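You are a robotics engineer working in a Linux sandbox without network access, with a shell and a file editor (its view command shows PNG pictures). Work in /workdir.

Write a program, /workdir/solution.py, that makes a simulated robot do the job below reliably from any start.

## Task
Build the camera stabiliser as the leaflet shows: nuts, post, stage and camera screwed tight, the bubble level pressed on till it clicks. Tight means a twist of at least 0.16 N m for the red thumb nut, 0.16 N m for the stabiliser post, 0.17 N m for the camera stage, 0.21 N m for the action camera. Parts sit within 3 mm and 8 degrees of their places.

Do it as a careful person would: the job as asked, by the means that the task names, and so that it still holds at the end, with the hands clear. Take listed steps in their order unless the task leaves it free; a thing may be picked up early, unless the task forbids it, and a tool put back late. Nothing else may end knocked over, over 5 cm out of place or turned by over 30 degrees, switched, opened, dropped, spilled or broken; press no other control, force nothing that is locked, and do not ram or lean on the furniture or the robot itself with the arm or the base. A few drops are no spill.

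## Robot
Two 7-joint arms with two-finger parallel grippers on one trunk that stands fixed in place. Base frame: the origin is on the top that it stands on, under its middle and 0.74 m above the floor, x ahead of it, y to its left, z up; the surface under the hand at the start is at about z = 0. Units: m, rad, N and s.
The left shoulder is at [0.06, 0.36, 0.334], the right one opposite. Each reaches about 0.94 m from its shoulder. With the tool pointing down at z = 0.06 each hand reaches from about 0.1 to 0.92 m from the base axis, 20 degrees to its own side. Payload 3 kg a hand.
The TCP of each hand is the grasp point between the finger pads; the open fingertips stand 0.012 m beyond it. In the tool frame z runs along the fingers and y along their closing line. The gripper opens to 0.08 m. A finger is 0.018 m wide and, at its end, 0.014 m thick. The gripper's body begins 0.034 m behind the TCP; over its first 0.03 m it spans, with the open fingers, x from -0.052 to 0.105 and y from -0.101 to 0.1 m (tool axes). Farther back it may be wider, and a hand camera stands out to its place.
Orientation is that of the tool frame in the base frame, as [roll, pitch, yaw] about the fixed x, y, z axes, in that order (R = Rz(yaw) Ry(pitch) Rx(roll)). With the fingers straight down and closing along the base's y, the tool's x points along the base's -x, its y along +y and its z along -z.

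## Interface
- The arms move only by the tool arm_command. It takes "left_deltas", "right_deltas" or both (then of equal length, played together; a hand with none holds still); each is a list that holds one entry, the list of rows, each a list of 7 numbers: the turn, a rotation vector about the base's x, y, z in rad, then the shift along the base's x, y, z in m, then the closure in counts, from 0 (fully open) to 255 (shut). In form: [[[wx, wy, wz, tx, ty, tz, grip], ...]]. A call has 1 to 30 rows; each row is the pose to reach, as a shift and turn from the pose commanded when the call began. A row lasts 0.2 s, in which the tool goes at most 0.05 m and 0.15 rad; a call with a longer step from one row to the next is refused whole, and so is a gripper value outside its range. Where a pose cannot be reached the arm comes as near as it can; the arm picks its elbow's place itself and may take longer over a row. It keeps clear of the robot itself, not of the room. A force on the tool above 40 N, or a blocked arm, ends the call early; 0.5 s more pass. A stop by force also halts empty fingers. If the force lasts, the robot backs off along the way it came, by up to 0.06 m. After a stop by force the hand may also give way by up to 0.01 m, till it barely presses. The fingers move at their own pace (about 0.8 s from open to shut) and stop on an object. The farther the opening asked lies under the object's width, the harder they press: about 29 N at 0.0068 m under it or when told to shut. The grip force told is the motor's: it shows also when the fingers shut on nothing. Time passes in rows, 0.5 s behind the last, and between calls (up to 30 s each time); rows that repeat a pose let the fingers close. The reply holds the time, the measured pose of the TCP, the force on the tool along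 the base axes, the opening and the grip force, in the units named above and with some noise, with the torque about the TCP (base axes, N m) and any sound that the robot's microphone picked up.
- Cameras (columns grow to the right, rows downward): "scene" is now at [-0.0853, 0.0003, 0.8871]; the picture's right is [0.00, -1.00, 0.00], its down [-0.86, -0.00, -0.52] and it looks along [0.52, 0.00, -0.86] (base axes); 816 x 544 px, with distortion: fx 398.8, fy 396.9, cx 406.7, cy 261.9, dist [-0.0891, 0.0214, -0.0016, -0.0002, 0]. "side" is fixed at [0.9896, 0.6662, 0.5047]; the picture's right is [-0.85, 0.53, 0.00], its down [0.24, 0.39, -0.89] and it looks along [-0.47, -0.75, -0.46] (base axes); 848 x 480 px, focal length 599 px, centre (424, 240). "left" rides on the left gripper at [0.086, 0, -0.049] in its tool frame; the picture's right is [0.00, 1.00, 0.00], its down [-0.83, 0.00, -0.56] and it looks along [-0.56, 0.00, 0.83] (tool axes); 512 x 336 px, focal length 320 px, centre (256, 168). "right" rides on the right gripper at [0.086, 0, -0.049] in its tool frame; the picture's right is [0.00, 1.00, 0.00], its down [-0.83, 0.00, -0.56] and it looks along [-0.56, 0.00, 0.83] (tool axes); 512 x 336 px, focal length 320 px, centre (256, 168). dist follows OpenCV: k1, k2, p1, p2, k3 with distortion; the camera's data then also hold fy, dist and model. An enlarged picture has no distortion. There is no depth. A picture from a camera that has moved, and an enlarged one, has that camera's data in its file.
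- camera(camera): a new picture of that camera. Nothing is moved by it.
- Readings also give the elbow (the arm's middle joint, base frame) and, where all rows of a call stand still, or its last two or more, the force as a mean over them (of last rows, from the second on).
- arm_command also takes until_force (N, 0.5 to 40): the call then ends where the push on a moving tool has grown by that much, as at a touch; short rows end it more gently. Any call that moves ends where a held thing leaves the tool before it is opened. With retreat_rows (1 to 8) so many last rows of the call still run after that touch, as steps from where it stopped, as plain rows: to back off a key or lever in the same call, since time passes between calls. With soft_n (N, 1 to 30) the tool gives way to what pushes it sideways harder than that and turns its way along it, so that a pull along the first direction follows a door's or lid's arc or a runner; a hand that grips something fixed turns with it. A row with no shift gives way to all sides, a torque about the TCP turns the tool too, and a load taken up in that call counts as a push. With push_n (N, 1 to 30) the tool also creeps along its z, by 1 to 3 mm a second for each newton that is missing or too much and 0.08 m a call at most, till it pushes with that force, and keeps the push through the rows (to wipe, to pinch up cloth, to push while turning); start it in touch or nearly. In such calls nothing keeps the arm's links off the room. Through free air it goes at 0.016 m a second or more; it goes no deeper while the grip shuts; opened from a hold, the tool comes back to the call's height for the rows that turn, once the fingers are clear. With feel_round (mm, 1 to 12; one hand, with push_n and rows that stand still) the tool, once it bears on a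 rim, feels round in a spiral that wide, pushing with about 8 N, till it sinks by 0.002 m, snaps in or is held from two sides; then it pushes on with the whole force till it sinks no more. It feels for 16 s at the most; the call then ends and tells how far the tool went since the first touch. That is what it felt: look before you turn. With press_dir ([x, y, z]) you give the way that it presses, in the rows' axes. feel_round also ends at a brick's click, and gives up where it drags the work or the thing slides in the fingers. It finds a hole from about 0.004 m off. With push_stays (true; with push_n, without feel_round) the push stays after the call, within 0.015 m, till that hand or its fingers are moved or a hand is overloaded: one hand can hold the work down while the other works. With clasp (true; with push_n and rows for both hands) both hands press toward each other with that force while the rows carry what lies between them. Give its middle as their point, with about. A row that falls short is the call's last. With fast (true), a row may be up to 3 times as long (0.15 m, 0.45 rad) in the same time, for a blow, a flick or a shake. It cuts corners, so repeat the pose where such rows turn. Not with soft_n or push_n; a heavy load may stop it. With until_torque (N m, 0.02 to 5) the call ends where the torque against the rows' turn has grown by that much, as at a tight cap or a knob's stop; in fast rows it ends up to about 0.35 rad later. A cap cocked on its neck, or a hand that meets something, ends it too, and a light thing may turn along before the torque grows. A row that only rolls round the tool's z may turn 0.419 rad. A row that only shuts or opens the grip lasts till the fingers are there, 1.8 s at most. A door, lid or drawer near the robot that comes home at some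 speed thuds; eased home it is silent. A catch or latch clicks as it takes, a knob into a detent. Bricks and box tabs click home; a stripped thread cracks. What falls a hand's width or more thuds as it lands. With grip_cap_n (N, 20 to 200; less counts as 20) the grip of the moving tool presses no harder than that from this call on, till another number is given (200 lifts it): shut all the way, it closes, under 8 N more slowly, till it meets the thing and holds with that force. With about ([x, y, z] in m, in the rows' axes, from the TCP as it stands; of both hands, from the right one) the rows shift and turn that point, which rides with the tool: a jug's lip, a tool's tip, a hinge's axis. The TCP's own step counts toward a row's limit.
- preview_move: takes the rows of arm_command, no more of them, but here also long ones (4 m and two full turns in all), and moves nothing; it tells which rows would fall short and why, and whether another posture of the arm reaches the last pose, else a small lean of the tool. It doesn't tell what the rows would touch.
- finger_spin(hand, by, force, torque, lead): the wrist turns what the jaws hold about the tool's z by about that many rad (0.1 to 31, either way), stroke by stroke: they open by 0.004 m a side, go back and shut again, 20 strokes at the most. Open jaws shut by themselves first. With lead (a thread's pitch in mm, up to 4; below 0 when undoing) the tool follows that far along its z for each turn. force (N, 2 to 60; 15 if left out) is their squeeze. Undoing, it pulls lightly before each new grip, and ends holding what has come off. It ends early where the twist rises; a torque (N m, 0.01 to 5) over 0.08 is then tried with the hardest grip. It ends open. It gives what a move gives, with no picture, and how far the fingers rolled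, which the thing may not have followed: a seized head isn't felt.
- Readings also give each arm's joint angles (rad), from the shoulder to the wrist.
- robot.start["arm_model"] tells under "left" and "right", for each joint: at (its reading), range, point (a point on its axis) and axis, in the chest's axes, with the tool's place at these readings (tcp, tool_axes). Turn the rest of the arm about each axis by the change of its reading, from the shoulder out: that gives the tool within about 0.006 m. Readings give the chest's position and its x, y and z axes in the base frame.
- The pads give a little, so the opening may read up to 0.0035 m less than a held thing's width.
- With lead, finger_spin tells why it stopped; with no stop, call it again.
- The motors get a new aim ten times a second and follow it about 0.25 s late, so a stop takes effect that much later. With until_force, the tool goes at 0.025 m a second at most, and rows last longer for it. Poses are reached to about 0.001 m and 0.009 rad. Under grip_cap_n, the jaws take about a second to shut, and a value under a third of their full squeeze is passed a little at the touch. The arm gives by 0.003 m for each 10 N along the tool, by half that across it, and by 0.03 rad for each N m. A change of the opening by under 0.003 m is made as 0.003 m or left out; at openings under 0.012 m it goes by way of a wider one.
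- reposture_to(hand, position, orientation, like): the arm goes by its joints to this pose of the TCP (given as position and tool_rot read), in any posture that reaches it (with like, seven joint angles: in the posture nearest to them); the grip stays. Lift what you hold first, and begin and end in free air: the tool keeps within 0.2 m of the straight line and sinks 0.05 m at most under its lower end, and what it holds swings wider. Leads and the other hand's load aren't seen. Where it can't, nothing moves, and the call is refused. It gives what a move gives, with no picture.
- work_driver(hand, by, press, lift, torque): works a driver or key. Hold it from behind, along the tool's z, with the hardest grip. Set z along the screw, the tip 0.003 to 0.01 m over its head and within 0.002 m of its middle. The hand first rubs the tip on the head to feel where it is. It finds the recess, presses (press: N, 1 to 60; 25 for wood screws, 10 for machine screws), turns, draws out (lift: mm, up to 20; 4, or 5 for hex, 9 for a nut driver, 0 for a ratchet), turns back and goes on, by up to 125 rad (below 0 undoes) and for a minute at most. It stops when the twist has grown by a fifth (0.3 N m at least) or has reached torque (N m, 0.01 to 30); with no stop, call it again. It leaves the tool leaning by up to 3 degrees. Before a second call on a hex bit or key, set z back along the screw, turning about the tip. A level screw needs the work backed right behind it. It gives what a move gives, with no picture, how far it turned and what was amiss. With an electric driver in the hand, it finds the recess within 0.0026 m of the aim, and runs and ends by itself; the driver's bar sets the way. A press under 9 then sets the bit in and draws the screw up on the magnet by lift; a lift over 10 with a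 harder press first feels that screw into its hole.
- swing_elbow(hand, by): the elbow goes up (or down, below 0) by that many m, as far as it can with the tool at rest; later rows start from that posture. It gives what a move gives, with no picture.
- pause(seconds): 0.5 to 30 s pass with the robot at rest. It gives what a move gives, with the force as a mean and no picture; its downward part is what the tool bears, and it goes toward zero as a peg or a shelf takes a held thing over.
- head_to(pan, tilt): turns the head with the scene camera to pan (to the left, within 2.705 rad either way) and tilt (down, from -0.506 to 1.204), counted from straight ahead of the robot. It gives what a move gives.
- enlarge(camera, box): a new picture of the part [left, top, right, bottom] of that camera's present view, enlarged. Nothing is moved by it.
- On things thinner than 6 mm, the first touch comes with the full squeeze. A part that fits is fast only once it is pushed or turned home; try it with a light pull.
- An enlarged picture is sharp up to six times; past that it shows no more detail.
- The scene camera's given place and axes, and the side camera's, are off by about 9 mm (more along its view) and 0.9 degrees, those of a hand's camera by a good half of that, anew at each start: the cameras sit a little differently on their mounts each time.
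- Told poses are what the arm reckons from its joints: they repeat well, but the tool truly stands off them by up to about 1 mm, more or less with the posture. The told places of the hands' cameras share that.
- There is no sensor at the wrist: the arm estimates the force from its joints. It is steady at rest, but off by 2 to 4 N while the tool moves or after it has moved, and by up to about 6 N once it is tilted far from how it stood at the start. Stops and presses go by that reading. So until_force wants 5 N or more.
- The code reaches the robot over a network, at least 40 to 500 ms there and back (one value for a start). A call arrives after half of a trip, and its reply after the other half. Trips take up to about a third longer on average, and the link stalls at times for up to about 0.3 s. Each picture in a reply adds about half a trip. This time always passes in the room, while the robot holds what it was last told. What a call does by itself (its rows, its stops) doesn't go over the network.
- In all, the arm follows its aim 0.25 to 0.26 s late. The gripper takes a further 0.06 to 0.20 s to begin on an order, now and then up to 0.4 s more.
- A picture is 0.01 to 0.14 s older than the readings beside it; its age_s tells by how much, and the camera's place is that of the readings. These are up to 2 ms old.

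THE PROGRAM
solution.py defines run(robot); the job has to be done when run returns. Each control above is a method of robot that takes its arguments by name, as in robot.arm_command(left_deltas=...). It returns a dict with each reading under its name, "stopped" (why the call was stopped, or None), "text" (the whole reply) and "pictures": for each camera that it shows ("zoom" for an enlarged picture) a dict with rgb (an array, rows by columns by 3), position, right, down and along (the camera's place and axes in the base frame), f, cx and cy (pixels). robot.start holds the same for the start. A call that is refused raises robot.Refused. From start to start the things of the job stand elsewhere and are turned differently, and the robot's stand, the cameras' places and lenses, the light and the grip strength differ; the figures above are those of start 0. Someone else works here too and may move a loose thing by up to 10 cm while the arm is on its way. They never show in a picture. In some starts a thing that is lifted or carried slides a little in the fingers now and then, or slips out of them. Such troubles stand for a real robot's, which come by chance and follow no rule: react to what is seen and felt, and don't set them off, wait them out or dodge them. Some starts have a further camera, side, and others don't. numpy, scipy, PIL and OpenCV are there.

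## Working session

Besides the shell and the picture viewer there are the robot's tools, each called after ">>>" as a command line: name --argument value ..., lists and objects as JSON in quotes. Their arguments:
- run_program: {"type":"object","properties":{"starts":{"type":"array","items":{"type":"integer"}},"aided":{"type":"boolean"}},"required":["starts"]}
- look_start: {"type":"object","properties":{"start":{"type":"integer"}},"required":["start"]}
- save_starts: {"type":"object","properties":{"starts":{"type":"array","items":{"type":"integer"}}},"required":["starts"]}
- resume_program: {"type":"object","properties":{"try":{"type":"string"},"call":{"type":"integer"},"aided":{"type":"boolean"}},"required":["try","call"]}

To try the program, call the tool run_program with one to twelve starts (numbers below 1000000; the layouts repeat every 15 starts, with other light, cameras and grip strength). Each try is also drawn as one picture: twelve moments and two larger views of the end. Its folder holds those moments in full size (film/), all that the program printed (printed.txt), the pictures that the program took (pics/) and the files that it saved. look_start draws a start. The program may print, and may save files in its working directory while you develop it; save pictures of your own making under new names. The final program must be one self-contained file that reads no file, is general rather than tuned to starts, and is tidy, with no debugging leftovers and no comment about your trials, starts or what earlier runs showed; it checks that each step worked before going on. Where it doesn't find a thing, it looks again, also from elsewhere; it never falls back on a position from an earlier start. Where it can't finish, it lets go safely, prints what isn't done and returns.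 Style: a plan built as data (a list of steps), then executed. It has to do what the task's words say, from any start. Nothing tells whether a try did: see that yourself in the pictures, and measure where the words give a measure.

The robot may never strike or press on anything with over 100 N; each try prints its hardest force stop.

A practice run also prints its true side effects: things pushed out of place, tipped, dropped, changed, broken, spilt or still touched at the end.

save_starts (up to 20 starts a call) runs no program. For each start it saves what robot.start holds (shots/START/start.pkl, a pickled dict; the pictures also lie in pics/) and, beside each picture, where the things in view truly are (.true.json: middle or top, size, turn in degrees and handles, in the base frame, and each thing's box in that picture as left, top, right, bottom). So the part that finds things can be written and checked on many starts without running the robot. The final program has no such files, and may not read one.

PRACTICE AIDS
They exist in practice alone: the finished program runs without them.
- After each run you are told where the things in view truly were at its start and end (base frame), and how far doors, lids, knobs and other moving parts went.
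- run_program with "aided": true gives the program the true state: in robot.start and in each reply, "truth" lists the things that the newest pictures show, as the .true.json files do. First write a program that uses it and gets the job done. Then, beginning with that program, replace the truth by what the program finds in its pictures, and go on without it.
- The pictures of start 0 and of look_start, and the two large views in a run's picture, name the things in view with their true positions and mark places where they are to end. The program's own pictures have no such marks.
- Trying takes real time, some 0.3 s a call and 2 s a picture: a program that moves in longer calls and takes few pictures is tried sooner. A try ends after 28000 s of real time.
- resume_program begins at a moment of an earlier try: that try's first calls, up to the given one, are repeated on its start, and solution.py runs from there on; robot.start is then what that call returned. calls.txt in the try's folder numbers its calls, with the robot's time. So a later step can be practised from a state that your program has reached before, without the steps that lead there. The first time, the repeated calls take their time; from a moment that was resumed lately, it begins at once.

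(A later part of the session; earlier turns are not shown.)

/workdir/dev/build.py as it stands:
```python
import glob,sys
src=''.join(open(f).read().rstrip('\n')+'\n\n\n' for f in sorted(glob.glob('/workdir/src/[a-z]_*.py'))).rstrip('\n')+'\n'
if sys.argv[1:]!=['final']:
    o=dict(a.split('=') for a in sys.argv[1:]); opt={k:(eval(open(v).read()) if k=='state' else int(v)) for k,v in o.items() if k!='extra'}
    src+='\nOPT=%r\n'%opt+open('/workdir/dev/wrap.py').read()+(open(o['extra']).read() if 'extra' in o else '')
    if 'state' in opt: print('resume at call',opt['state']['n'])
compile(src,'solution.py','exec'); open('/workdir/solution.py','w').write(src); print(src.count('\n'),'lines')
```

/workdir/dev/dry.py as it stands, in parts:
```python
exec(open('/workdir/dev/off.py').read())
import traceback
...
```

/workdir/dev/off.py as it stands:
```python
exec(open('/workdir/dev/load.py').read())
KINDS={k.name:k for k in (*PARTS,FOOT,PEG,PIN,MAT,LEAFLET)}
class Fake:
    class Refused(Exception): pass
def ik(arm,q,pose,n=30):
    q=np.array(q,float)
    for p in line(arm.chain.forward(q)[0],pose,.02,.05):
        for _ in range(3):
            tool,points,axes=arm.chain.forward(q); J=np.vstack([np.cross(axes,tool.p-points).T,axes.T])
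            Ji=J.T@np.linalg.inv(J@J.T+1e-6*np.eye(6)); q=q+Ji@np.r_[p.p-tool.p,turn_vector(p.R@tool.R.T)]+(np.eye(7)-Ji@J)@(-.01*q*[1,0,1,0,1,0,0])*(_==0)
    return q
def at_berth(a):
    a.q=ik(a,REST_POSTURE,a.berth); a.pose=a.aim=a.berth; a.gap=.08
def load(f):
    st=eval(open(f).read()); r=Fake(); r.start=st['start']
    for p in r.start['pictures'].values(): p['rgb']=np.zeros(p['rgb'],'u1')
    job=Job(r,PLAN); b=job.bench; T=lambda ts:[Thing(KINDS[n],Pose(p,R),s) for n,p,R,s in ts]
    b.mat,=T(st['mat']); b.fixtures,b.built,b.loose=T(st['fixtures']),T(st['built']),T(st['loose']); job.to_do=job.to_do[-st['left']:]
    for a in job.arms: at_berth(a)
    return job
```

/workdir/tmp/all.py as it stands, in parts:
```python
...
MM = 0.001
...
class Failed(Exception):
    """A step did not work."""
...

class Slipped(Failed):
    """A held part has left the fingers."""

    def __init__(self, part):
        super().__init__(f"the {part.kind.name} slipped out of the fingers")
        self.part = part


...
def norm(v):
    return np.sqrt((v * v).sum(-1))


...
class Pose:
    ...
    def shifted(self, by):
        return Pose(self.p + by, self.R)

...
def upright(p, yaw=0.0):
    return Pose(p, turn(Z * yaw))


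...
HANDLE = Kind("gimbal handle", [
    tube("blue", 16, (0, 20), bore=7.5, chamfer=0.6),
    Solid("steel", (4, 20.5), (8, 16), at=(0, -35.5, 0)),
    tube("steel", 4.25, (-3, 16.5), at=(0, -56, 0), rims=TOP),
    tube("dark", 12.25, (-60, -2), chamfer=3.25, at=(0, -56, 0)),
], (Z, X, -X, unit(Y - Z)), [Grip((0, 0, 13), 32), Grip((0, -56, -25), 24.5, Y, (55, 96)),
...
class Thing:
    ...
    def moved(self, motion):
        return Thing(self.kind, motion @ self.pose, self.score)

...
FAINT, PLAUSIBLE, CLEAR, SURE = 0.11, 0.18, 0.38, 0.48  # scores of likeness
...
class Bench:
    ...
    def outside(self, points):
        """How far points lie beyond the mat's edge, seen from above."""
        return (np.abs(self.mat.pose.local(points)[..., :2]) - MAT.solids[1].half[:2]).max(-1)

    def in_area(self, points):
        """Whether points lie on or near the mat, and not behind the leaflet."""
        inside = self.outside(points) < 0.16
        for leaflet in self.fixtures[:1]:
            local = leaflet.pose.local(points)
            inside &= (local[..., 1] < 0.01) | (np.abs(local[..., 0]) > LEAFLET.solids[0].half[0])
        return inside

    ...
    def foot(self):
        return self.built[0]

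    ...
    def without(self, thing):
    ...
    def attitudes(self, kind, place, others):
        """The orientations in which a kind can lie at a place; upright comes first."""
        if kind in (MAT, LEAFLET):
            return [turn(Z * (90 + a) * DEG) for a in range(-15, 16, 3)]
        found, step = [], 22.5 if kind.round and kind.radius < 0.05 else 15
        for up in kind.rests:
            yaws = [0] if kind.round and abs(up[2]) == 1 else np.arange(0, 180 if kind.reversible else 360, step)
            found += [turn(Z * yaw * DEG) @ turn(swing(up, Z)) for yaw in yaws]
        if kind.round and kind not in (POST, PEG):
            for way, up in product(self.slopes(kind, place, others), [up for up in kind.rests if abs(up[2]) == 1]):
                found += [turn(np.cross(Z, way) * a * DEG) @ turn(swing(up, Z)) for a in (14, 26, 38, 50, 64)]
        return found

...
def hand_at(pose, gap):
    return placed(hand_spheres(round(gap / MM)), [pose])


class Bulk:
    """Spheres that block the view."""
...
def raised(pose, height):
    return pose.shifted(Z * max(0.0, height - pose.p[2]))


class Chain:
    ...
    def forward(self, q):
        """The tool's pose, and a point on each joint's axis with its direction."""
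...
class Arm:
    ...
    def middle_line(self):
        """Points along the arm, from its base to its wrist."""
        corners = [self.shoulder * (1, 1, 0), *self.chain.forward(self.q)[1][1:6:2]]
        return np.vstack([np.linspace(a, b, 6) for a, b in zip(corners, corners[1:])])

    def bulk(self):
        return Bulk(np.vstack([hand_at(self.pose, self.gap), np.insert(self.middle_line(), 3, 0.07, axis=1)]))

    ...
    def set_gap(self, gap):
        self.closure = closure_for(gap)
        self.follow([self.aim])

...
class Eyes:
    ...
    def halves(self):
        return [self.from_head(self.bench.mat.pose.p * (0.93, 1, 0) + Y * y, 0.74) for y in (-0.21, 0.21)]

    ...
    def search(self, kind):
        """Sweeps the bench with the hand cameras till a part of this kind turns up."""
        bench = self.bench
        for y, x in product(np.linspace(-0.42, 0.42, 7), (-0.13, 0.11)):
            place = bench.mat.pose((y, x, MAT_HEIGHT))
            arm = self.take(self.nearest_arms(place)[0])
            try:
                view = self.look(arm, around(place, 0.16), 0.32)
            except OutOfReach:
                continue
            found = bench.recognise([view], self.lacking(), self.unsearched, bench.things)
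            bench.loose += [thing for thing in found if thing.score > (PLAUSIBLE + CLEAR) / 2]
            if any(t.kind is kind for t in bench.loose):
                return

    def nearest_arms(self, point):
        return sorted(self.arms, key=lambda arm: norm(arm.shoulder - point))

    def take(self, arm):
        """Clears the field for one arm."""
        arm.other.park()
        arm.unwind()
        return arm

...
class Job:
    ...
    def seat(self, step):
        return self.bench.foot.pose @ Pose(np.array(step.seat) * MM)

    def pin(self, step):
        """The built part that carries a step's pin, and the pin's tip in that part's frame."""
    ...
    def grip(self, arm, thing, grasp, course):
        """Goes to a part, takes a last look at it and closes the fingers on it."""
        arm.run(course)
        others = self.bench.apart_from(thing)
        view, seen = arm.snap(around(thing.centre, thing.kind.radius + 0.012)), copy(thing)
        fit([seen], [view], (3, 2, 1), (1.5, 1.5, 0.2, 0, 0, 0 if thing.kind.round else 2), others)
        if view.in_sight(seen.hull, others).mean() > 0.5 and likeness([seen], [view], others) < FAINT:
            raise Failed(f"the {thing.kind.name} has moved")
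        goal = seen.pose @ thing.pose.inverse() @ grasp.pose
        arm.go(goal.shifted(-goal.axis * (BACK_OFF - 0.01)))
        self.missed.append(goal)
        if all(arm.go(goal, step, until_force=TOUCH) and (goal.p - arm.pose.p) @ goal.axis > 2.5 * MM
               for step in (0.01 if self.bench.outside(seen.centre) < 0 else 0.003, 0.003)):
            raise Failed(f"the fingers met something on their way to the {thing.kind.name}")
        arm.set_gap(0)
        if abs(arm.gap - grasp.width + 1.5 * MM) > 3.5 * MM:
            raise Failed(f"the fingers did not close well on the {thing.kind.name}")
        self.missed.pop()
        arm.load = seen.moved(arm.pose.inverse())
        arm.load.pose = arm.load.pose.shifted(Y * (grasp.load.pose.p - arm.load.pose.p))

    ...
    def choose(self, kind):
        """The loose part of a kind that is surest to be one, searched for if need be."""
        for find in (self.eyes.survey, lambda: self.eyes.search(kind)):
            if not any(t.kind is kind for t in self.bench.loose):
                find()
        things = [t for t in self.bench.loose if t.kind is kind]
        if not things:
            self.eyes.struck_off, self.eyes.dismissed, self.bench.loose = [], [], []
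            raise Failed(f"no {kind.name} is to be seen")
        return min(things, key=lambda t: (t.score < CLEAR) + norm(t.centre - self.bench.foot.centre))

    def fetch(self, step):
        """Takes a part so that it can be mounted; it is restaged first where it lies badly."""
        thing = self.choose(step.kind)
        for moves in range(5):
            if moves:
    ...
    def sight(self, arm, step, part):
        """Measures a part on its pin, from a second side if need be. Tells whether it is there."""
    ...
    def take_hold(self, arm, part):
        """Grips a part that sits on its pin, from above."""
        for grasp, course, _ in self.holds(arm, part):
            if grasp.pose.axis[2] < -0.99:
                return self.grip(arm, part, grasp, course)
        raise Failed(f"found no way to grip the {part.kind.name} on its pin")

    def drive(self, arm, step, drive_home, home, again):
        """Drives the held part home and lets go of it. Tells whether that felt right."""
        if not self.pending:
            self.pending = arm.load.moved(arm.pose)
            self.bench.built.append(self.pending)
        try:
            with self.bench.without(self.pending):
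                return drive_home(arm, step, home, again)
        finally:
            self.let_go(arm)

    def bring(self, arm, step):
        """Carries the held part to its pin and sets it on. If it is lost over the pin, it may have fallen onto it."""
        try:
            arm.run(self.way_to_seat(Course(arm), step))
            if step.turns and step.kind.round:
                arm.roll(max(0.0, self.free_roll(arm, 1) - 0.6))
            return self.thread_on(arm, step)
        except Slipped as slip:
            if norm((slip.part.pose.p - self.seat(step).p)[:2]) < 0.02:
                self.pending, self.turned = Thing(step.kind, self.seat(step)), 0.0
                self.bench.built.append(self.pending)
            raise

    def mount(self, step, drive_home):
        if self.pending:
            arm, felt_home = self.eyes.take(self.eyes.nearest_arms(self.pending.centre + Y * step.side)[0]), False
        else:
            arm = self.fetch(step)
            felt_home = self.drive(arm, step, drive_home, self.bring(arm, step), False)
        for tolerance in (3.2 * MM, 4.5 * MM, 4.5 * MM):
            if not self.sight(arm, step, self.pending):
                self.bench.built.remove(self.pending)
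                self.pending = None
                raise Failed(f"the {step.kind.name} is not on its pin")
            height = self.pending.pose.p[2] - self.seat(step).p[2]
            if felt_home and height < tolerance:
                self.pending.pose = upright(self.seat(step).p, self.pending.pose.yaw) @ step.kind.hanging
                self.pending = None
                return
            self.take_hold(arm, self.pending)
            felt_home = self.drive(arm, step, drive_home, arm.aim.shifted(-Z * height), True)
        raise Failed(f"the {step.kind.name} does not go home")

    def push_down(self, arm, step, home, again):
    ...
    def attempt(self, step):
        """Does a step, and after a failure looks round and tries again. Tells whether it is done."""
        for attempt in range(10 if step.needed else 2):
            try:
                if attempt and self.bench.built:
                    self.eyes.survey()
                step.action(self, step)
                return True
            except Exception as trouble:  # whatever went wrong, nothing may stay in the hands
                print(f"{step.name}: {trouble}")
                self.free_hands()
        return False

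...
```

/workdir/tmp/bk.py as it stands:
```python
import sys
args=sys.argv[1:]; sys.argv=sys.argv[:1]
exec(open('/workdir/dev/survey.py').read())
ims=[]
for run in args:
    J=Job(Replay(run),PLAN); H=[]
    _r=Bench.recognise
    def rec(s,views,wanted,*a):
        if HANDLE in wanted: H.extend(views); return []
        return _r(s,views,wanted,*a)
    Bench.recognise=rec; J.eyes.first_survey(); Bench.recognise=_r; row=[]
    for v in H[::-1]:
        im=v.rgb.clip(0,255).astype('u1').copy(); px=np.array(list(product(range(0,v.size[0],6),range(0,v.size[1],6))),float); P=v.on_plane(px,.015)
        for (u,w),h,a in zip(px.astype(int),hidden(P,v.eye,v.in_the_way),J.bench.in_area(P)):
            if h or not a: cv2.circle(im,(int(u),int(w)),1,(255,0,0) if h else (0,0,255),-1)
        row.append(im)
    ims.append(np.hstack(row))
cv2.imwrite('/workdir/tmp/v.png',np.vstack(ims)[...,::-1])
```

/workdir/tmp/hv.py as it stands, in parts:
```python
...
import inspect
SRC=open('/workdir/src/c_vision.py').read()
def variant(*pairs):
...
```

```bash
cd /workdir; cat > tmp/e32.py <<'EOF'
import sys
sys.path.insert(0,'/workdir/dev'); from ed import ed
ed('a_geometry', '''class Slipped(Failed):''', '''class Missing(Failed):
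    """A part is not where it was thought to be."""


class Slipped(Failed):''')
ed('c_vision', '''found, step = [], 22.5 if kind.round and kind.radius < 0.05 else 15''',
 '''found, step = [], 7.5 if kind is HANDLE else 22.5 if kind.round and kind.radius < 0.05 else 15''',
 '''inside = self.outside(points) < 0.16''', '''inside = self.outside(points) < 0.175''')
ed('d_arm', '''        return Bulk(np.vstack([hand_at(self.pose, self.gap), np.insert(self.middle_line(), 3, 0.07, axis=1)]))''',
 '''        links = np.c_[self.middle_line(), np.repeat((0.11, 0.09, 0.07), 6)]
        return Bulk(np.vstack([hand_at(self.pose, self.gap), links]))''')
ed('f_job', '''self.bench.mat.pose.p * (0.93, 1, 0)''', '''self.bench.mat.pose.p * (0.85, 1, 0)''',
 '''range(10 if step.needed else 2)''', '''range(20 if step.needed else 2)''',
 '''            raise Failed(f"the {thing.kind.name} has moved")''', '''            raise Missing(f"the {thing.kind.name} has moved")''',
 '''        arm.set_gap(0)
        if abs(arm.gap - grasp.width + 1.5 * MM) > 3.5 * MM:
            raise Failed(f"the fingers did not''', '''        arm.set_gap(0)
        if arm.gap < 0.65 * grasp.width:
            raise Missing(f"the {thing.kind.name} is not between the fingers")
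        if abs(arm.gap - grasp.width + 1.5 * MM) > 3.5 * MM:
            raise Failed(f"the fingers did not''',
 '''        """The loose part of a kind that is surest to be one, searched for if need be."""''',
 '''        """The loose part of a kind that is surest to be one, searched for if need be. None if there is none."""''',
 '''            raise Failed(f"no {kind.name} is to be seen")
        return min(things, key=lambda t: (t.score < CLEAR) + norm(t.centre - self.bench.foot.centre))

    def fetch(self, step):
        """Takes a part so that it can be mounted; it is restaged first where it lies badly."""
        thing = self.choose(step.kind)
''', '''        return min(things, key=lambda t: (t.score < CLEAR) + norm(t.centre - self.bench.foot.centre), default=None)

    def fetch(self, thing, step):
        """Takes a part so that it can be mounted; it is restaged first where it lies badly."""
''',
 '''        if not self.pending:
            self.pending = arm.load.moved(arm.pose)
            self.bench.built.append(self.pending)
        try:
            with self.bench.without(self.pending):''', '''        try:
            with self.bench.without(self.pending):''',
 '''                self.pending, self.turned = Thing(step.kind, self.seat(step)), 0.0
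                self.bench.built.append(self.pending)
            raise

    def mount(self, step, drive_home):
        if self.pending:
            arm, felt_home = self.eyes.take(self.eyes.nearest_arms(self.pending.centre + Y * step.side)[0]), False
        else:
            arm = self.fetch(step)
            felt_home = self.drive(arm, step, drive_home, self.bring(arm, step), False)
        for tolerance in (3.2 * MM, 4.5 * MM, 4.5 * MM):
            if not self.sight(arm, step, self.pending):
                self.bench.built.remove(self.pending)
                self.pending = None
                raise Failed(f"the {step.kind.name} is not on its pin")
            height = self.pending.pose.p[2] - self.seat(step).p[2]
            if felt_home and height < tolerance:
                self.pending.pose = upright(self.seat(step).p, self.pending.pose.yaw) @ step.kind.hanging
                self.pending = None
                return
            self.take_hold(arm, self.pending)
            felt_home = self.drive(arm, step, drive_home, arm.aim.shifted(-Z * height), True)
        raise Failed(f"the {step.kind.name} does not go home")
''', '''                self.suspect_on_pin(step)
            raise

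    def suspect_on_pin(self, step):
        self.pending, self.turned = Thing(step.kind, self.seat(step)), 0.0
        self.bench.built.append(self.pending)

    def see_home(self, arm, step, drive_home, felt_home):
        """Looks at the part on its pin, and drives it on till it is both felt and seen to be home."""
        part = self.pending
        for tolerance in (3.2 * MM, 4.5 * MM, 4.5 * MM):
            if not self.sight(arm, step, part):
                raise Missing(f"the {step.kind.name} is not on its pin")
            part.pose = raised(part.pose, self.seat(step).p[2])
            height = part.pose.p[2] - self.seat(step).p[2]
            if felt_home and height < tolerance:
                part.pose = upright(self.seat(step).p, part.pose.yaw) @ step.kind.hanging
                return
            self.take_hold(arm, part)
            felt_home = self.drive(arm, step, drive_home, arm.aim.shifted(-Z * height), True)
        raise Failed(f"the {step.kind.name} does not go home")

    def mount(self, step, drive_home):
        """Takes a part to its seat. One that is nowhere on the bench may have fallen onto its pin."""
        thing = None if self.pending else self.choose(step.kind)
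        if thing:
            arm = self.fetch(thing, step)
            home = self.bring(arm, step)
            self.pending = arm.load.moved(arm.pose)
            self.bench.built.append(self.pending)
            felt_home = self.drive(arm, step, drive_home, home, False)
        else:
            if not self.pending:
                self.suspect_on_pin(step)
            arm, felt_home = self.eyes.take(self.eyes.nearest_arms(self.pending.centre + Y * step.side)[0]), False
        try:
            self.see_home(arm, step, drive_home, felt_home)
        except Missing:
            self.bench.built.remove(self.pending)
            self.pending = None
            raise
        self.pending = None
''')
EOF
python tmp/e32.py; cat dev/wrap.py; cat dev/dry.py | head -60
```

```text
# ======== DEV HARNESS
import pickle,time as _time,base64,traceback,functools,types
np.set_printoptions(precision=1,suppress=True,linewidth=250); cv2.setNumThreads(1)
_log=open(OPT.get('log','log.txt'),'w'); _S=types.SimpleNamespace(n=0,t=0,depth=0,truth=[],views=[],job=None,t0=_time.time(),pic=0)
def L(*a): print('%5d %6.1f'%(_S.n,_S.t),' '*_S.depth,*a,file=_log,flush=True)
def PS(p): return '%s yaw %.1f tilt %.1f'%(p.p*1000,p.yaw/DEG,p.tilt/DEG)
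def TS(t):
    s='%s %s s%.2f'%(t.kind.name,PS(t.pose),t.score)
    c=[u for u in _S.truth if u['name']==t.kind.name and 'tilt' in u]
    if c:
        u=min(c,key=lambda u:norm(t.centre-u['centre'])); s+=' | err %s true yaw %s tilt %s'%((t.centre-u['centre'])*1000,u['yaw'],u['tilt'])
    return s
class Stop(BaseException): pass
class Proxy:
    def __init__(s,r,start): s._r=r; s.start=start; s.Refused=r.Refused
    def __getattr__(s,name):
        def call(**kw):
            _S.n+=1
            if _time.time()-_S.t0>OPT.get('wall',3600) or _S.n>OPT.get('calls',1800): L('LIMIT'); print('LIMIT'); raise Stop
            try: r=getattr(s._r,name)(**kw)
            except s._r.Refused as e: _S.n-=OPT.get('refused_uncounted',0); L('REFUSED',name,e); raise
            _S.t=r.get('time',_S.t)
            if r.get('truth') and r.get('pictures'): _S.truth=r['truth']
            side=kw.get('hand') or ('left' if 'left_deltas' in kw else 'right' if 'right_deltas' in kw else None)
            if side:
                rows=np.array(kw.get(side+'_deltas',[[[0]*7]])[0]); R=Rotation.from_euler('xyz',r[side+'_tool_rot']).as_matrix()
                extra=[l for l in r['text'].split('\n') if l and not l.startswith(('left_','right_','chest','head pan','time','left joints','right joints'))]
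                L('.',side[0],name[:4]*(name!='arm_command'),'n%d'%len(rows),'g%d'%rows[-1][6],*['%s=%s'%(k[-6:],v) for k,v in kw.items() if k.startswith(('until','push','feel'))],'p',np.array(r[side+'_position'])*1000,'yaw %.1f tilt %.1f'%(Pose(R=R@DOWN).yaw/DEG,angle_between(R[:,2],-Z)/DEG),'F',r[side+'_wrist_force'],'T',r[side+'_ft_torque'],'gap %.1f gf %.0f el %.2f'%(r[side+'_finger_gap']*1000,r[side+'_grip_force'],r[side+'_elbow'][2]),'q',np.array(r[side+'_joint angles']) if len(rows)>8 else '',' | '.join(extra).replace('the commanded pose is now the measured one','').replace('the force on the tool changed by as much as','F').replace('the torque grew by the amount asked','T').replace(' (%s hand)'%side,'')[:300])
            return r
        return call
def _draw(view,things):
    im=view.rgb[...,::-1].clip(0,255).astype('u1').copy()
    for t in things:
        P,T=t.outline(view.eye,max(5*view.scale(t.centre),1*MM)); P=P[view.in_sight(P,[o for o in things if o is not t])]
        for u in view.project(P): cv2.circle(im,(int(round(u[0])),int(round(u[1]))),0,(255,0,255),-1)
    return im
def _save(tag,extra=()):
    if not OPT.get('pics',1): _S.views=[]; return
    b=_S.job.bench; things=[t for t in [*b.things,*extra] if t]
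    for v in _S.views[-3:]:
        _S.pic+=1; ex=[a.load.moved(v.tool) for a in _S.job.arms if a.load and hasattr(v,'tool') and tag in('line_up','measure_load')]
        try: cv2.imwrite('v%04d_%d_%s.jpg'%(_S.n,_S.pic,tag),_draw(v,things+ex),[1,80])
        except Exception as e: L('draw failed',e)
    _S.views=[]
def _wrap(cls,name,after=None,save=False):
    f=getattr(cls,name)
    @functools.wraps(f)
    def g(self,*a,**k):
        c0=_time.process_time(); L('>',name,*[x.kind.name if isinstance(x,Thing) else x.side if isinstance(x,Arm) else x.name if isinstance(x,Kind) else '' for x in a]); _S.depth+=1
        try:
            r=f(self,*a,**k)
            if after: after(self,r,*a)
            if save: _save(name)
            return r
        except Failed as e:
            L('FAILED',e); _save('failed_'+name); raise
        finally:
            _S.depth-=1
            if _time.process_time()-c0>8: L('cpu',name,'%.0f'%(_time.process_time()-c0))
    setattr(cls,name,g)
def _all(self,r,*a):
    for t in self.bench.things: L(TS(t))
_snap=Camera.view
def snap(self,*a): v=_snap(self,*a); _S.views.append(v); return v
Camera.view=snap
_lk=likeness
def likeness(things,views,others=(),**k):
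    s=_lk(things,views,others,**k)
    import sys
    fn=sys._getframe(1).f_code.co_name
    if fn in('grip','measure_load'): L('likeness',fn,'%.2f'%s,TS(things[0]))
    if fn=='seek_work': L('work %.2f'%s,PS(things[0].pose))
    return s
_wrap(Job,'thread_bites',lambda s,r,*a:L('bites',r))
_wrap(Eyes,'first_survey',_all,True); _wrap(Eyes,'survey',_all,True); _wrap(Eyes,'search',_all,True)
_wrap(Eyes,'calibrate',lambda s,r,a:(L('mount',a.camera.mount.p*1000,turn_vector(a.camera.mount.R)/DEG,a.camera.mat_colour),_all(s,r)),True)
_wrap(Eyes,'examine',lambda s,r,a,t:L(TS(t)),True)
_wrap(Job,'grip',lambda s,r,a,t,g,c:L('grasp',PS(g.pose),'gap %.0f margin %.0f cost %.2f'%(g.gap*1000,g.margin*1000,g.cost),'load',PS(a.load.pose)),True)
_wrap(Job,'line_up',lambda s,r,a,st:L('tip',r[0]*1000,'home',PS(r[1]),'load',PS(a.load.pose),'foot',PS(s.bench.foot.pose)),True)
_wrap(Job,'sight',lambda s,r,a,st,p:L('height %.1f'%((p.pose.p[2]-s.seat(st).p[2])*1000),r,TS(p),'foot',TS(s.bench.foot)),True)
_wrap(Job,'way_to_swing',lambda s,r,a,p,v,an:L('swing %.1f'%(an/DEG),r and '%.1f'%(r[0]/DEG)))
for _n in ('restage','lay_down','fetch','thread_on','free_hands','take_hold'): _wrap(Job,_n,None,_n=='restage')
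_tt=Job.try_twist
def try_twist(s,a,g): r=_tt(s,a,g); L('twist %.2f turned %.0f'%(r,s.turned/DEG)); return r
Job.try_twist=try_twist
for _n in ('turn_tight','push_to_click'): _wrap(Job,_n,lambda s,r,*a:L('felt',r))
_KINDS={k.name:k for k in (*PARTS,FOOT,PEG,PIN,MAT,LEAFLET)}
def _dump(job):
    b=job.bench; T=lambda ts:[(t.kind.name,t.pose.p.tolist(),t.pose.R.tolist(),float(t.score)) for t in ts]; P=lambda p:(p.p.tolist(),p.R.tolist())
    st={k:v for k,v in job.robot.start.items() if k not in('pictures','truth','text')}; st['text']=''
    st['pictures']={c:{k:(v.shape if k=='rgb' else np.array(v).tolist()) for k,v in p.items()} for c,p in job.robot.start['pictures'].items()}
    return dict(start=st,mat=T([b.mat]),fixtures=T(b.fixtures),built=T(b.built),loose=T(b.loose),left=len(job.to_do),n=_S.n,head=P(job.eyes.head_pose),
        cams=[(P(c.mount),c.mat_colour.tolist()) for c in [a.camera for a in job.arms]+[job.eyes.head]],cal=[a.calibrated for a in job.arms],closure=[a.closure for a in job.arms])
def _step(f):
    def g(job,step):
        k=len(PLAN)-len(job.to_do)
        if k>=OPT.get('stop',99): raise Stop
        L('=== STEP',k,step.name,'wall %.0f'%(_time.time()-_S.t0))
        if k and OPT.get('pics',1) and not getattr(step,'dumped',0): open('state%02d.txt'%k,'w').write(repr(_dump(job))); step.dumped=1
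        try: return f(job,step)
        except (Failed,job.robot.Refused): raise
        except Exception: L(traceback.format_exc()); print('CRASH',traceback.format_exc()[-400:]); raise
    return g
_ACT={s:s.action for s in PLAN}
def run(robot):
    st=OPT.get('state')
    if st:
        for p in st['start']['pictures'].values(): p['rgb']=np.zeros(p['rgb'],'u1')
    job=_S.job=Job(Proxy(robot,st['start'] if st else robot.start),PLAN)
    if st:
        b=job.bench; T=lambda ts:[Thing(_KINDS[n],Pose(p,R),s) for n,p,R,s in ts]
        b.mat,=T(st['mat']); b.fixtures,b.built,b.loose=T(st['fixtures']),T(st['built']),T(st['loose']); job.to_do=job.to_do[-st['left']:]; _S.n=st['n']; job.eyes.head_pose=Pose(*st['head'])
        for c,(m,col) in zip([a.camera for a in job.arms]+[job.eyes.head],st['cams']): c.mount,c.mat_colour=Pose(*m),np.array(col)
        for a,c,cl in zip(job.arms,st['cal'],st['closure']): a.calibrated=c; a.closure=cl; a.read(robot.start); a.aim=a.pose
    for s in PLAN: s.action=_step(_ACT[s]); s.dumped=0
    try:
        if 'extra' in globals(): extra(job)
        else: job.carry_out()
    except Stop: pass
    except Exception: L(traceback.format_exc()); print(traceback.format_exc()[-500:])
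    L('END left',len(job.to_do)); print('left',len(job.to_do),'t',_S.t,'wall %.0f'%(_time.time()-_S.t0))
exec(open('/workdir/dev/off.py').read())
import traceback
def fit(*a,**k): return Pose()
def likeness(*a,**k): return .5
def slide(view,t,*a): t.score=1-abs(t.pose.p[2])*.1-abs(wrapped(t.pose.yaw-(J.pending or t).pose.yaw))*.01
class V:
    def in_sight(s,p,o): return np.ones(len(p),bool)
def snap(s,p):
    v=V(); v.tool=s.pose; v.pose=s.pose@s.lens; v.eye=v.pose.p; return v
Arm.snap=snap
def examine(s,arm,t):
    f=s.look(arm,around(t.centre,.12),.17+1.5*t.kind.radius,t); s.look(arm,around(t.centre,.03),.13+1.5*t.kind.radius,t,f)
    if t.pose.tilt<4*DEG: t.pose=t.pose.turned(swing(t.pose.axis,Z),t.centre)
    t.pose=t.pose.shifted(-Z*s.bench.height_over_ground(t.kind,t.pose)*(t.pose.p[2]<.05))
Eyes.examine=examine; Eyes.calibrate=lambda s,a:None
def survey(s):
    for a in s.arms: a.park()
Eyes.relate=lambda s,p,v:p; Eyes.survey=survey; Eyes.search=lambda s,k:None
OUT=[]
def note(*a): OUT.append(' '.join(map(str,a)))
_g=Job.grip
def grip(s,arm,t,g,c):
    s.robot.width=g.width-.001; s.robot.rolled=0; note(arm.side[0]+':%s@%d,%d/t%.0f lean%.0f m%.0f'%(t.kind.name.split()[-1][:4],*t.centre[:2]*1000,t.pose.tilt/DEG,angle_between(g.pose.axis,-Z)/DEG,g.margin*1000)) if VERB or t.pose.tilt>.9 or g.margin<.01 or t.kind is HANDLE else 0
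    return _g(s,arm,t,g,c)
Job.grip=grip
_l=Job.lay_down
def lay_down(s,arm):
    _l(s,arm); t=s.bench.loose[-1]; note('-> %d,%d/t%.0f'%(*t.centre[:2]*1000,t.pose.tilt/DEG))
Job.lay_down=lay_down
_t=Job.thread_on
def thread_on(s,arm,st):
    if st.kind is HANDLE: note('[handle yaw %.0f tool %s]'%(wrapped(arm.load.moved(arm.pose).pose.yaw-s.bench.foot.pose.yaw)/DEG,arm.pose.axis.round(1)))
    return _t(s,arm,st)
Job.thread_on=thread_on
def reply(a,stopped=None):
    return {a.side+'_position':a.true.p,a.side+'_tool_rot':Rotation.from_matrix(a.true.R).as_euler('xyz'),a.side+'_joint angles':a.tq,a.side+'_finger_gap':a.tgap,a.side+'_wrist_force':[0,0,-20],a.side+'_ft_torque':[0,0,.3*(a.tgap==getattr(J.robot,'width',0) and J.robot.rolled>J.to_do[0].turns*2*np.pi>0)],'text':'click','stopped':stopped}
def arm_command(s,**k):
    a=next(a for a in J.arms if a.side+'_deltas' in k); base=a.true; stopped=None
    for r in k[a.side+'_deltas'][0]:
        p=Pose(base.p+r[3:6],turn(r[:3])@base.R); roll=lean_and_roll(a.true,p)[1]
        if 'until_torque' in k:
            s.rolled+=roll
            if s.rolled>J.to_do[0].turns*2*np.pi>0: stopped='torque'; break
        a.tq=ik(a,a.tq,p); a.true=p; a.low=min(a.low,a.chain.forward(a.tq)[1][3][2])
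        if ((a.tq<a.chain.range[:,0])|(a.tq>a.chain.range[:,1])).any() and not OUT[-1].startswith('LIMIT'): note('LIMIT',a.tq.round(1),p.p.round(2))
        a.tgap=s.width if r[6]==255 else .08*(1-r[6]/255)
    return reply(a,stopped)
def reposture_to(s,hand,**k):
    a=next(a for a in J.arms if a.side==hand); a.tq=ik(a,REST_POSTURE,a.berth); a.true=a.berth; return reply(a)
Fake.arm_command=arm_command; Fake.reposture_to=reposture_to
VERB='-v' in sys.argv
print_=print
def print(*a): note('!!',*a)
def start(f):
    global J
    J=load(f); OUT.clear(); note(f.split('/')[1])
    for a in J.arms: a.tgap=.08; a.low=1; a.read(J.robot.reposture_to(hand=a.side))
    return J
if __name__=='__main__' and not globals().get('LIB'):
  for f in [a for a in sys.argv[1:] if a[0]!='-']:
```

```bash
cd /workdir; cat dev/survey.py; cat dev/layouts.py; ls runs | tail -30; ls dev; du -sh runs; df -h /workdir | tail -1
```

```text
exec(open('/workdir/dev/off.py').read())
class Replay:
    class Refused(Exception): pass
    def __init__(s,run):
        s.P=pics(run); s.start=pickle.load(open('/workdir/shots/0/start.pkl','rb'))
        k=max(i for i,d in enumerate(s.P[:8]) if 'scene' in d['file']); s.P=s.P[k:]
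    def pic(s): d=s.P.pop(0); return {**d,'rgb':cv2.imread(d['file'])[...,::-1]}
    def head_to(s,**k): pass
    def camera(s,camera): return {'pictures':{camera:s.pic()}}
    def enlarge(s,**k): return {'pictures':{'zoom':s.pic()}}
Arm.park=at_berth
for run in sys.argv[1:]:
    lay=int(run.split('start')[-1])%15
    T={(t['name'],tuple(t['centre'])):t for f in glob.glob('/workdir/shots/%d/pics/*.true.json'%lay) for t in json.load(open(f))['things']}.values()
    J=Job(Replay(run),PLAN); t0=time.time(); J.eyes.first_survey(); bad=[]; sc=[]
    off=J.bench.foot.centre-([u['centre'] for u in T if u['name']==FOOT.name]+[J.bench.foot.centre])[0]
    for t in J.bench.loose:
        e=min([norm(t.centre-off-u['centre']) for u in T if u['name']==t.kind.name]+[9]); sc.append(t.score)
        if e>.012: bad.append('%s@%d,%d s%.2f e%d'%(t.kind.name,*t.centre[:2]*1000,t.score,e*1000))
    print(run,'n',len(J.bench.loose),'min %.2f'%min(sc),'lack',[k.name for k in J.eyes.lacking()],bad,'peg',[((t.pose.p-J.bench.foot.pose.p)*1000).round() for t in J.bench.fixtures[1:]],{t.kind.name[:4]:round(float(t.score),2) for t in J.bench.things if t.kind.radius>.035},'%.0fs'%(time.time()-t0),flush=True)
LIB=1
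exec(open('/workdir/dev/dry.py').read())
import warnings; warnings.simplefilter('ignore')
from scipy.optimize import minimize
BASES=['029_start81','029_start86','029_start82']
def settle(b,kind,pose):
    com=kind.centre if kind is not HANDLE else np.array([0,-.035,-.012])
    def P(x):
        p=pose.turned([x[0],x[1],0],pose(com)); return p.shifted(-Z*b.height_over_ground(kind,p))
    x=np.zeros(2); step=.04; best=P(x)(com)[2]
    while step>.002:
        c=[x+step*np.array([np.cos(a),np.sin(a)]) for a in np.arange(16)*np.pi/8]; h=[P(y)(com)[2] for y in c]
        if min(h)<best-2e-6: x,best=c[np.argmin(h)],min(h)
        else: step/=2
    return P(x)
def layout(seed,gap=.012):
    rng=np.random.default_rng(seed); start('runs/%s/state02.txt'%BASES[seed%3]); b=J.bench; y0=b.foot.pose.p[1]
    b.loose=[t for t in b.loose if t.kind is POST]
    for kind in PARTS[1:]:
        for _ in range(kind.count):
            for _ in range(500):
                right=kind in(LARGE,SMALL,NUT)
                p=np.r_[rng.uniform(.28,.66) if right else rng.uniform(.29 if kind is HANDLE else .32,.69),y0+(rng.uniform(-.42,.02) if right else rng.uniform(-.13 if kind.radius<.02 else .05,.35)),0]
                if kind.radius>.024 and p[0]>.62: continue
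                up=unit(Y+.25*X) if kind is CAMERA else [X,-X,-X,-X,X,-X,Z][rng.integers(7)] if kind is HANDLE else Z
                R=turn(Z*rng.uniform(0,6.28))@turn(swing(up,Z)); pose=Pose(p-R@kind.centre,R); t=Thing(kind,pose.shifted(-Z*b.height_over_ground(kind,pose)),.6)
                if min(u.distance(t.hull).min() for u in b.apart_from(b.mat))<gap: continue
                if not(kind is HANDLE and up[2]==1) and (kind is CAMERA or b.outside(t.hull).max()>-.004): t.pose=settle(b,kind,t.pose)
                if min(u.distance(t.hull).min() for u in b.apart_from(b.mat))>gap: break
            b.loose.append(t)
    return b
_f=Eyes.forget; GONE=[]
def forget(s,t): _f(s,t); GONE.append(t)
Eyes.forget=forget
def survey(s):
    for a in s.arms: a.park()
    s.bench.loose+=GONE; GONE.clear()
Eyes.survey=survey
_a=Job.attempt
class Enough(BaseException): pass
def print(*a):
    note('!!',*a)
    if sum(o.startswith('!!') for o in OUT)>=3: raise Enough
if __name__=='__main__' and not globals().get('LIB2'):
  for seed in eval(sys.argv[1]):
    GONE.clear(); b=layout(seed); t0=time.time()
    try: J.carry_out()
    except Enough:
        k=J.to_do[0].kind; note([( (t.centre*1000).round().tolist(),t.pose.R[2].round(2).tolist()) for t in b.loose+GONE if t.kind is k])
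    except Exception: note(traceback.format_exc())
    bad=len(J.to_do) or any(o.startswith(('!!','LIMIT')) for o in OUT)
    print_(seed,*(OUT[1:] if bad or VERB else ['ok',sum(o.startswith('->') for o in OUT)]),'| left',len(J.to_do),'cpu %.0f'%(time.time()-t0),flush=True)
029_start87
029_start88
029_start89
029_start90
029_start91
029_start92
030_start100
030_start101
030_start102
030_start103
030_start105
030_start93
030_start94
030_start95
030_start96
030_start97
030_start98
030_start99
031_start106
031_start107
031_start108
031_start109
031_start110
031_start111
031_start112
031_start113
031_start114
031_start115
031_start116
031_start119
bias.py
build.py
cal1.py
cal2.py
d1.py
dims.py
dry.py
e1.py
e2.py
e3.py
e4.py
e5.py
e6.py
e7.py
e8.py
ed.py
fl.py
geo.py
ik1.py
layouts.py
lib0.py
load.py
meas.py
mont.py
o1.py
o2.py
o3.py
off.py
q1.py
rect.py
rests.py
s1.py
s2.py
s3.py
show.py
survey.py
t1.py
views.py
why.py
wrap.py
x1.py
x2.py
x_near.py
x_top.py
4.7G	runs
/dev/vda        252G  6.3G   75G   8% /
```

```bash
cd /workdir; python dev/build.py wall=7500; (python dev/dry.py runs/029_start87/state02.txt 2>&1 | tail -5) & python tmp/bk.py runs/031_start109 runs/031_start106 runs/031_start112; wait
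```

```text
2353 lines
029_start87 -> 551,-266/t0 -> 551,-266/t0 -> 556,-301/t0 -> 559,-319/t0 l:hand@304,121/t80 lean10 m10 -> 426,-232/t90 r:hand@426,-232/t90 lean30 m18 [handle yaw -15 tool [ 0.2  0.8 -0.5]] l:stag@369,255/t0 lean0 m4 l:came@604,152/t92 lean2 m18 -> 594,290/t90 l:came@594,290/t90 lean24 m18 -> 594,290/t0 l:leve@584,45/t0 lean30 m4 -> 561,307/t0 | left 0 elbow 0.52 0.31 cpu 46
```

View /workdir/tmp/v.png

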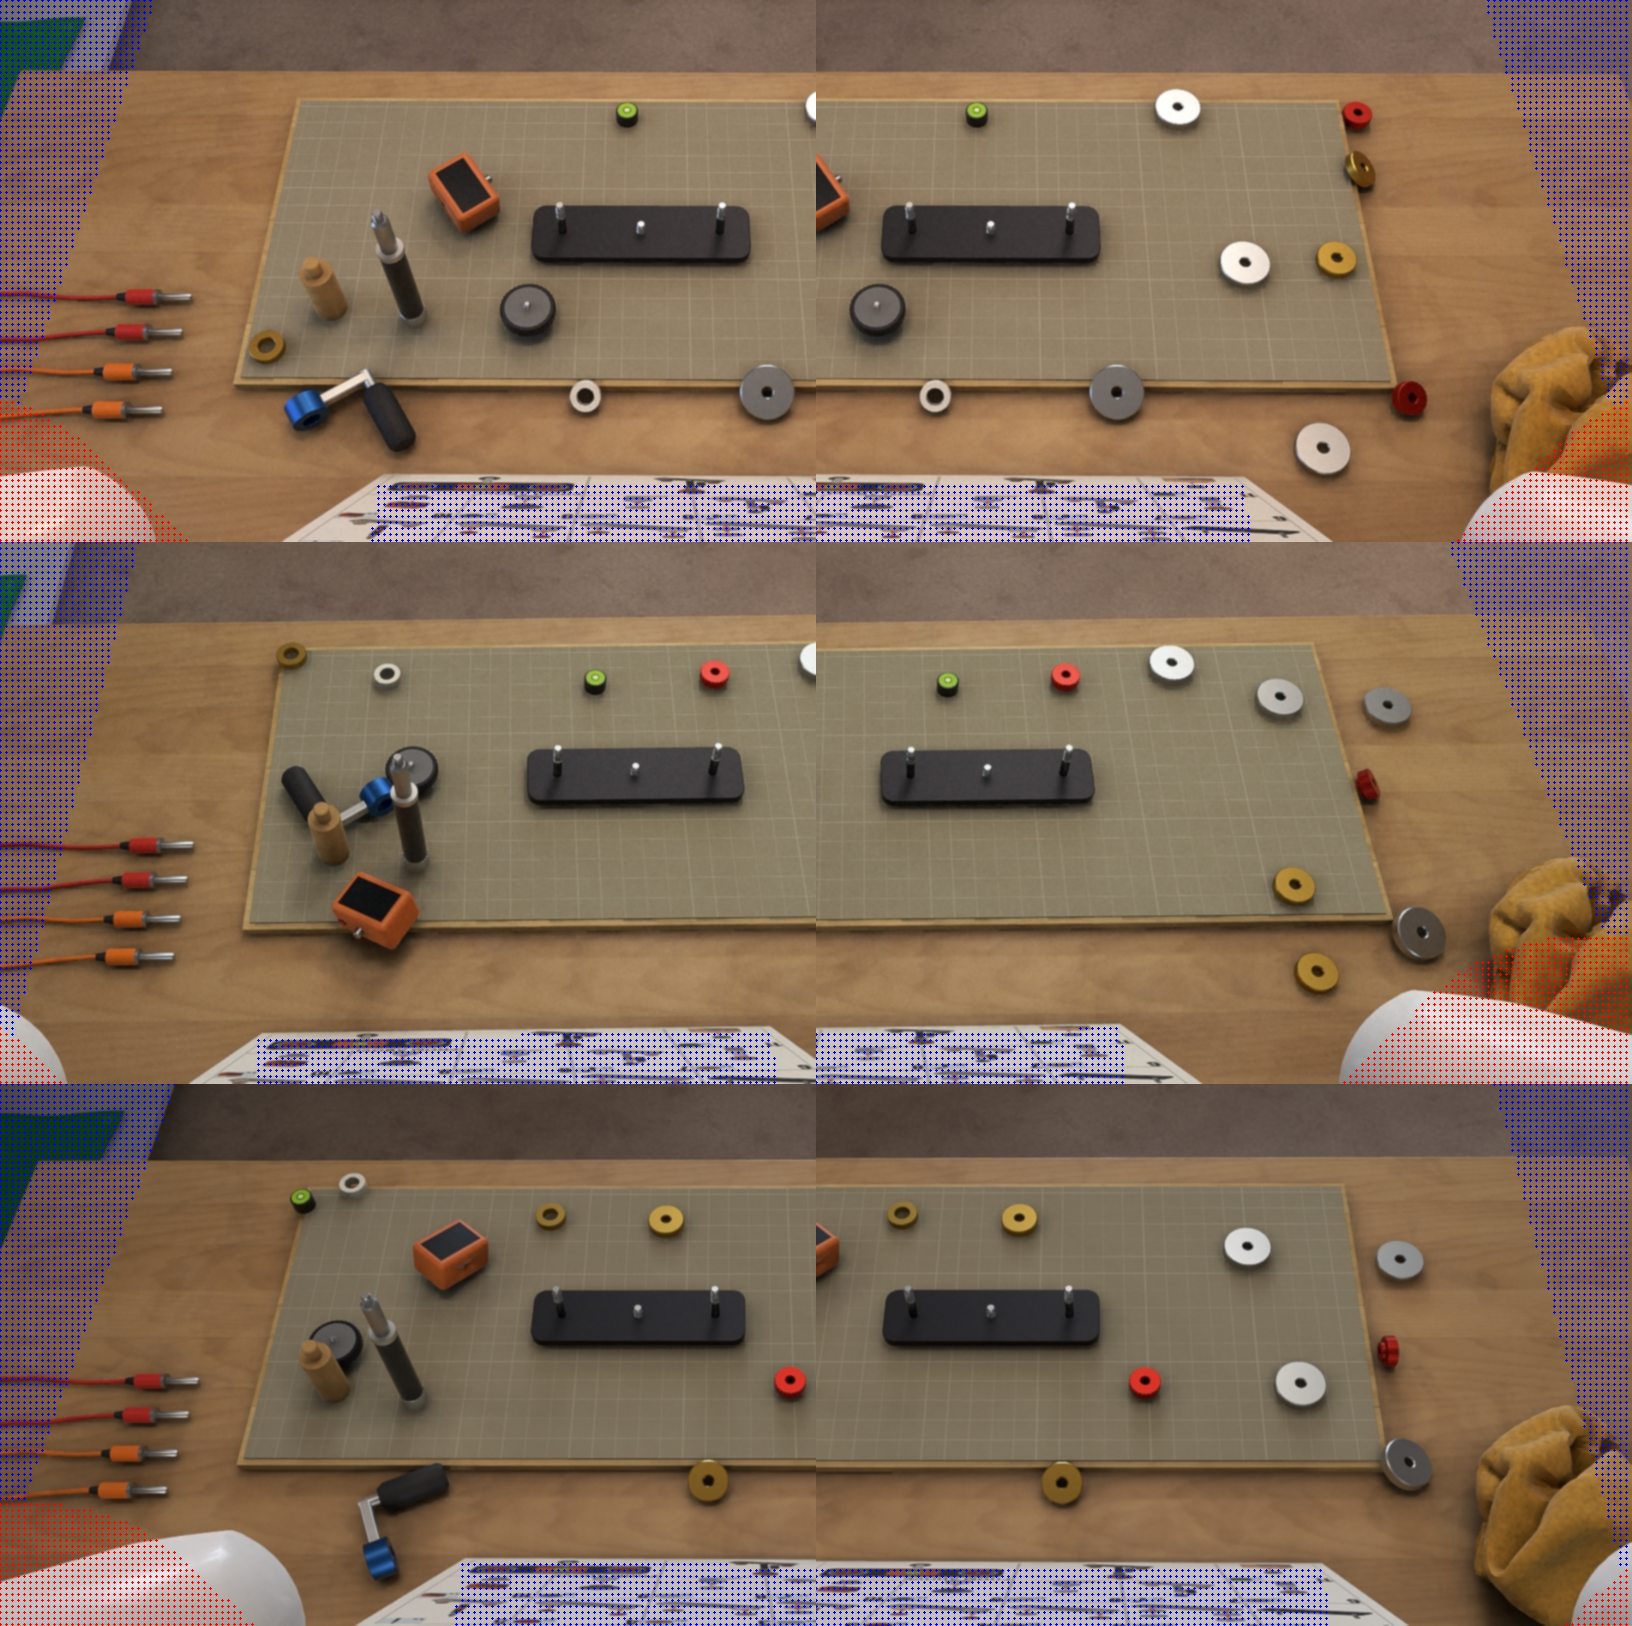

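```bash
cd /workdir; cat > tmp/e33.py <<'EOF'
import sys
sys.path.insert(0,'/workdir/dev'); from ed import ed
ed('d_arm', '''        links = np.c_[self.middle_line(), np.repeat((0.11, 0.09, 0.07), 6)]
        return Bulk(np.vstack([hand_at(self.pose, self.gap), links]))''',
'''        inward = self.chain.forward(self.q)[2][1]
        housing = self.shoulder - np.outer((0.04, 0.08), inward * np.sign(inward[1] * self.shoulder[1]))
        links = np.insert(np.vstack([self.middle_line(), housing]), 3, 0.07, axis=1)
        return Bulk(np.vstack([hand_at(self.pose, self.gap), links]))''')
EOF
python tmp/e33.py; python dev/build.py wall=7500; python tmp/bk.py runs/031_start109 runs/031_start106 runs/031_start112; python - <<'EOF'
import cv2
im=cv2.imread('/workdir/tmp/v.png'); h=im.shape[0]//3
import numpy as np
cv2.imwrite('/workdir/tmp/v.png',np.vstack([im[k*h+330:(k+1)*h] for k in range(3)]))
EOF
```

```text
2355 lines
```

View /workdir/tmp/v.png

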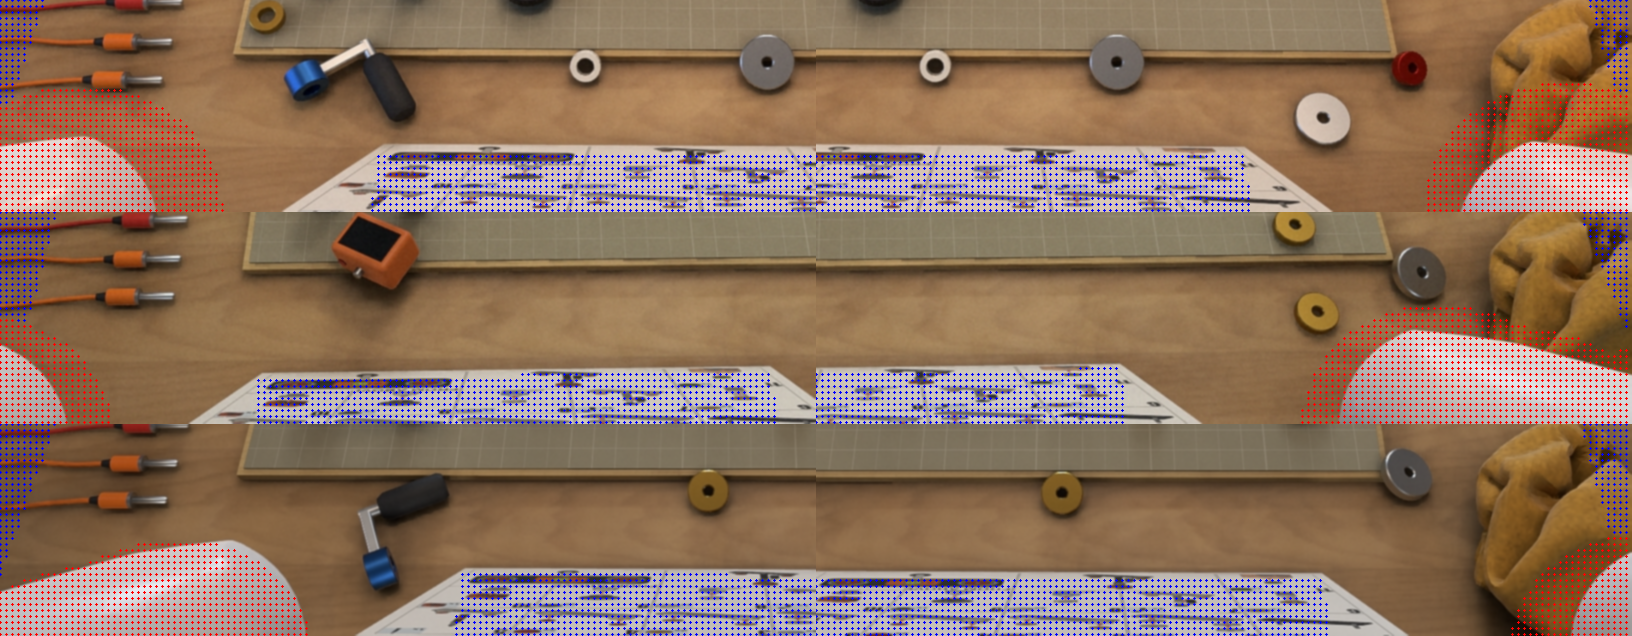

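```bash
cd /workdir; cat > tmp/e34.py <<'EOF'
import sys
sys.path.insert(0,'/workdir/dev'); from ed import ed
ed('d_arm', '''        inward = self.chain.forward(self.q)[2][1]
        housing = self.shoulder - np.outer((0.04, 0.08), inward * np.sign(inward[1] * self.shoulder[1]))
''','''        hinge = self.chain.forward(self.q)[2][1]
        housing = self.shoulder - np.outer((0.035, 0.07), hinge * np.sign(hinge[1] * self.shoulder[1]))
''')
ed('f_job','(-0.13, 0.11)):','(-0.22, -0.05, 0.12)):')
EOF
python tmp/e34.py; python dev/build.py wall=7500; (python dev/layouts.py "[201,202]" 2>&1 | tail -5) & python dev/survey.py runs/031_start115 runs/031_start109 runs/031_start112; wait; cp -r src tmp/src_032
```

```text
2355 lines
runs/031_start115 n 15 min 0.47 lack [] [] peg [array([-80., 275.,  -0.])] {'mat': 0.56, 'leaf': 0.45, 'wood': 0.67, 'stab': 0.52, 'acti': 0.65, 'gimb': 0.55} 25s
runs/031_start109 n 15 min 0.38 lack [] [] peg [array([-75., 276.,  -0.])] {'mat': 0.39, 'leaf': 0.66, 'wood': 0.56, 'stab': 0.59, 'acti': 0.63, 'gimb': 0.53} 25s
runs/031_start112 n 15 min 0.46 lack [] ['stabiliser post@429,285 s0.53 e24', 'action camera@580,269 s0.71 e26', 'gimbal handle@310,273 s0.46 e23', 'bearing ring@639,177 s0.76 e26', 'top collar@681,383 s0.66 e28', 'red thumb nut@439,-55 s0.65 e23', 'small counterweight@631,60 s0.63 e25', 'bubble level@660,430 s0.55 e27', 'camera stage@480,362 s0.54 e26', 'large counterweight@438,-195 s0.50 e22', 'large counterweight@592,-160 s0.48 e24', 'large counterweight@584,-309 s0.47 e23', 'large counterweight@361,-279 s0.52 e21', 'red thumb nut@475,-279 s0.51 e22', 'small counterweight@347,17 s0.51 e22'] peg [array([-74., 276.,  -0.])] {'mat': 0.56, 'leaf': 0.75, 'wood': 0.63, 'stab': 0.53, 'acti': 0.71, 'gimb': 0.46} 25s
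201 ok 4 | left 0 cpu 32
202 ok 6 | left 0 cpu 43
```

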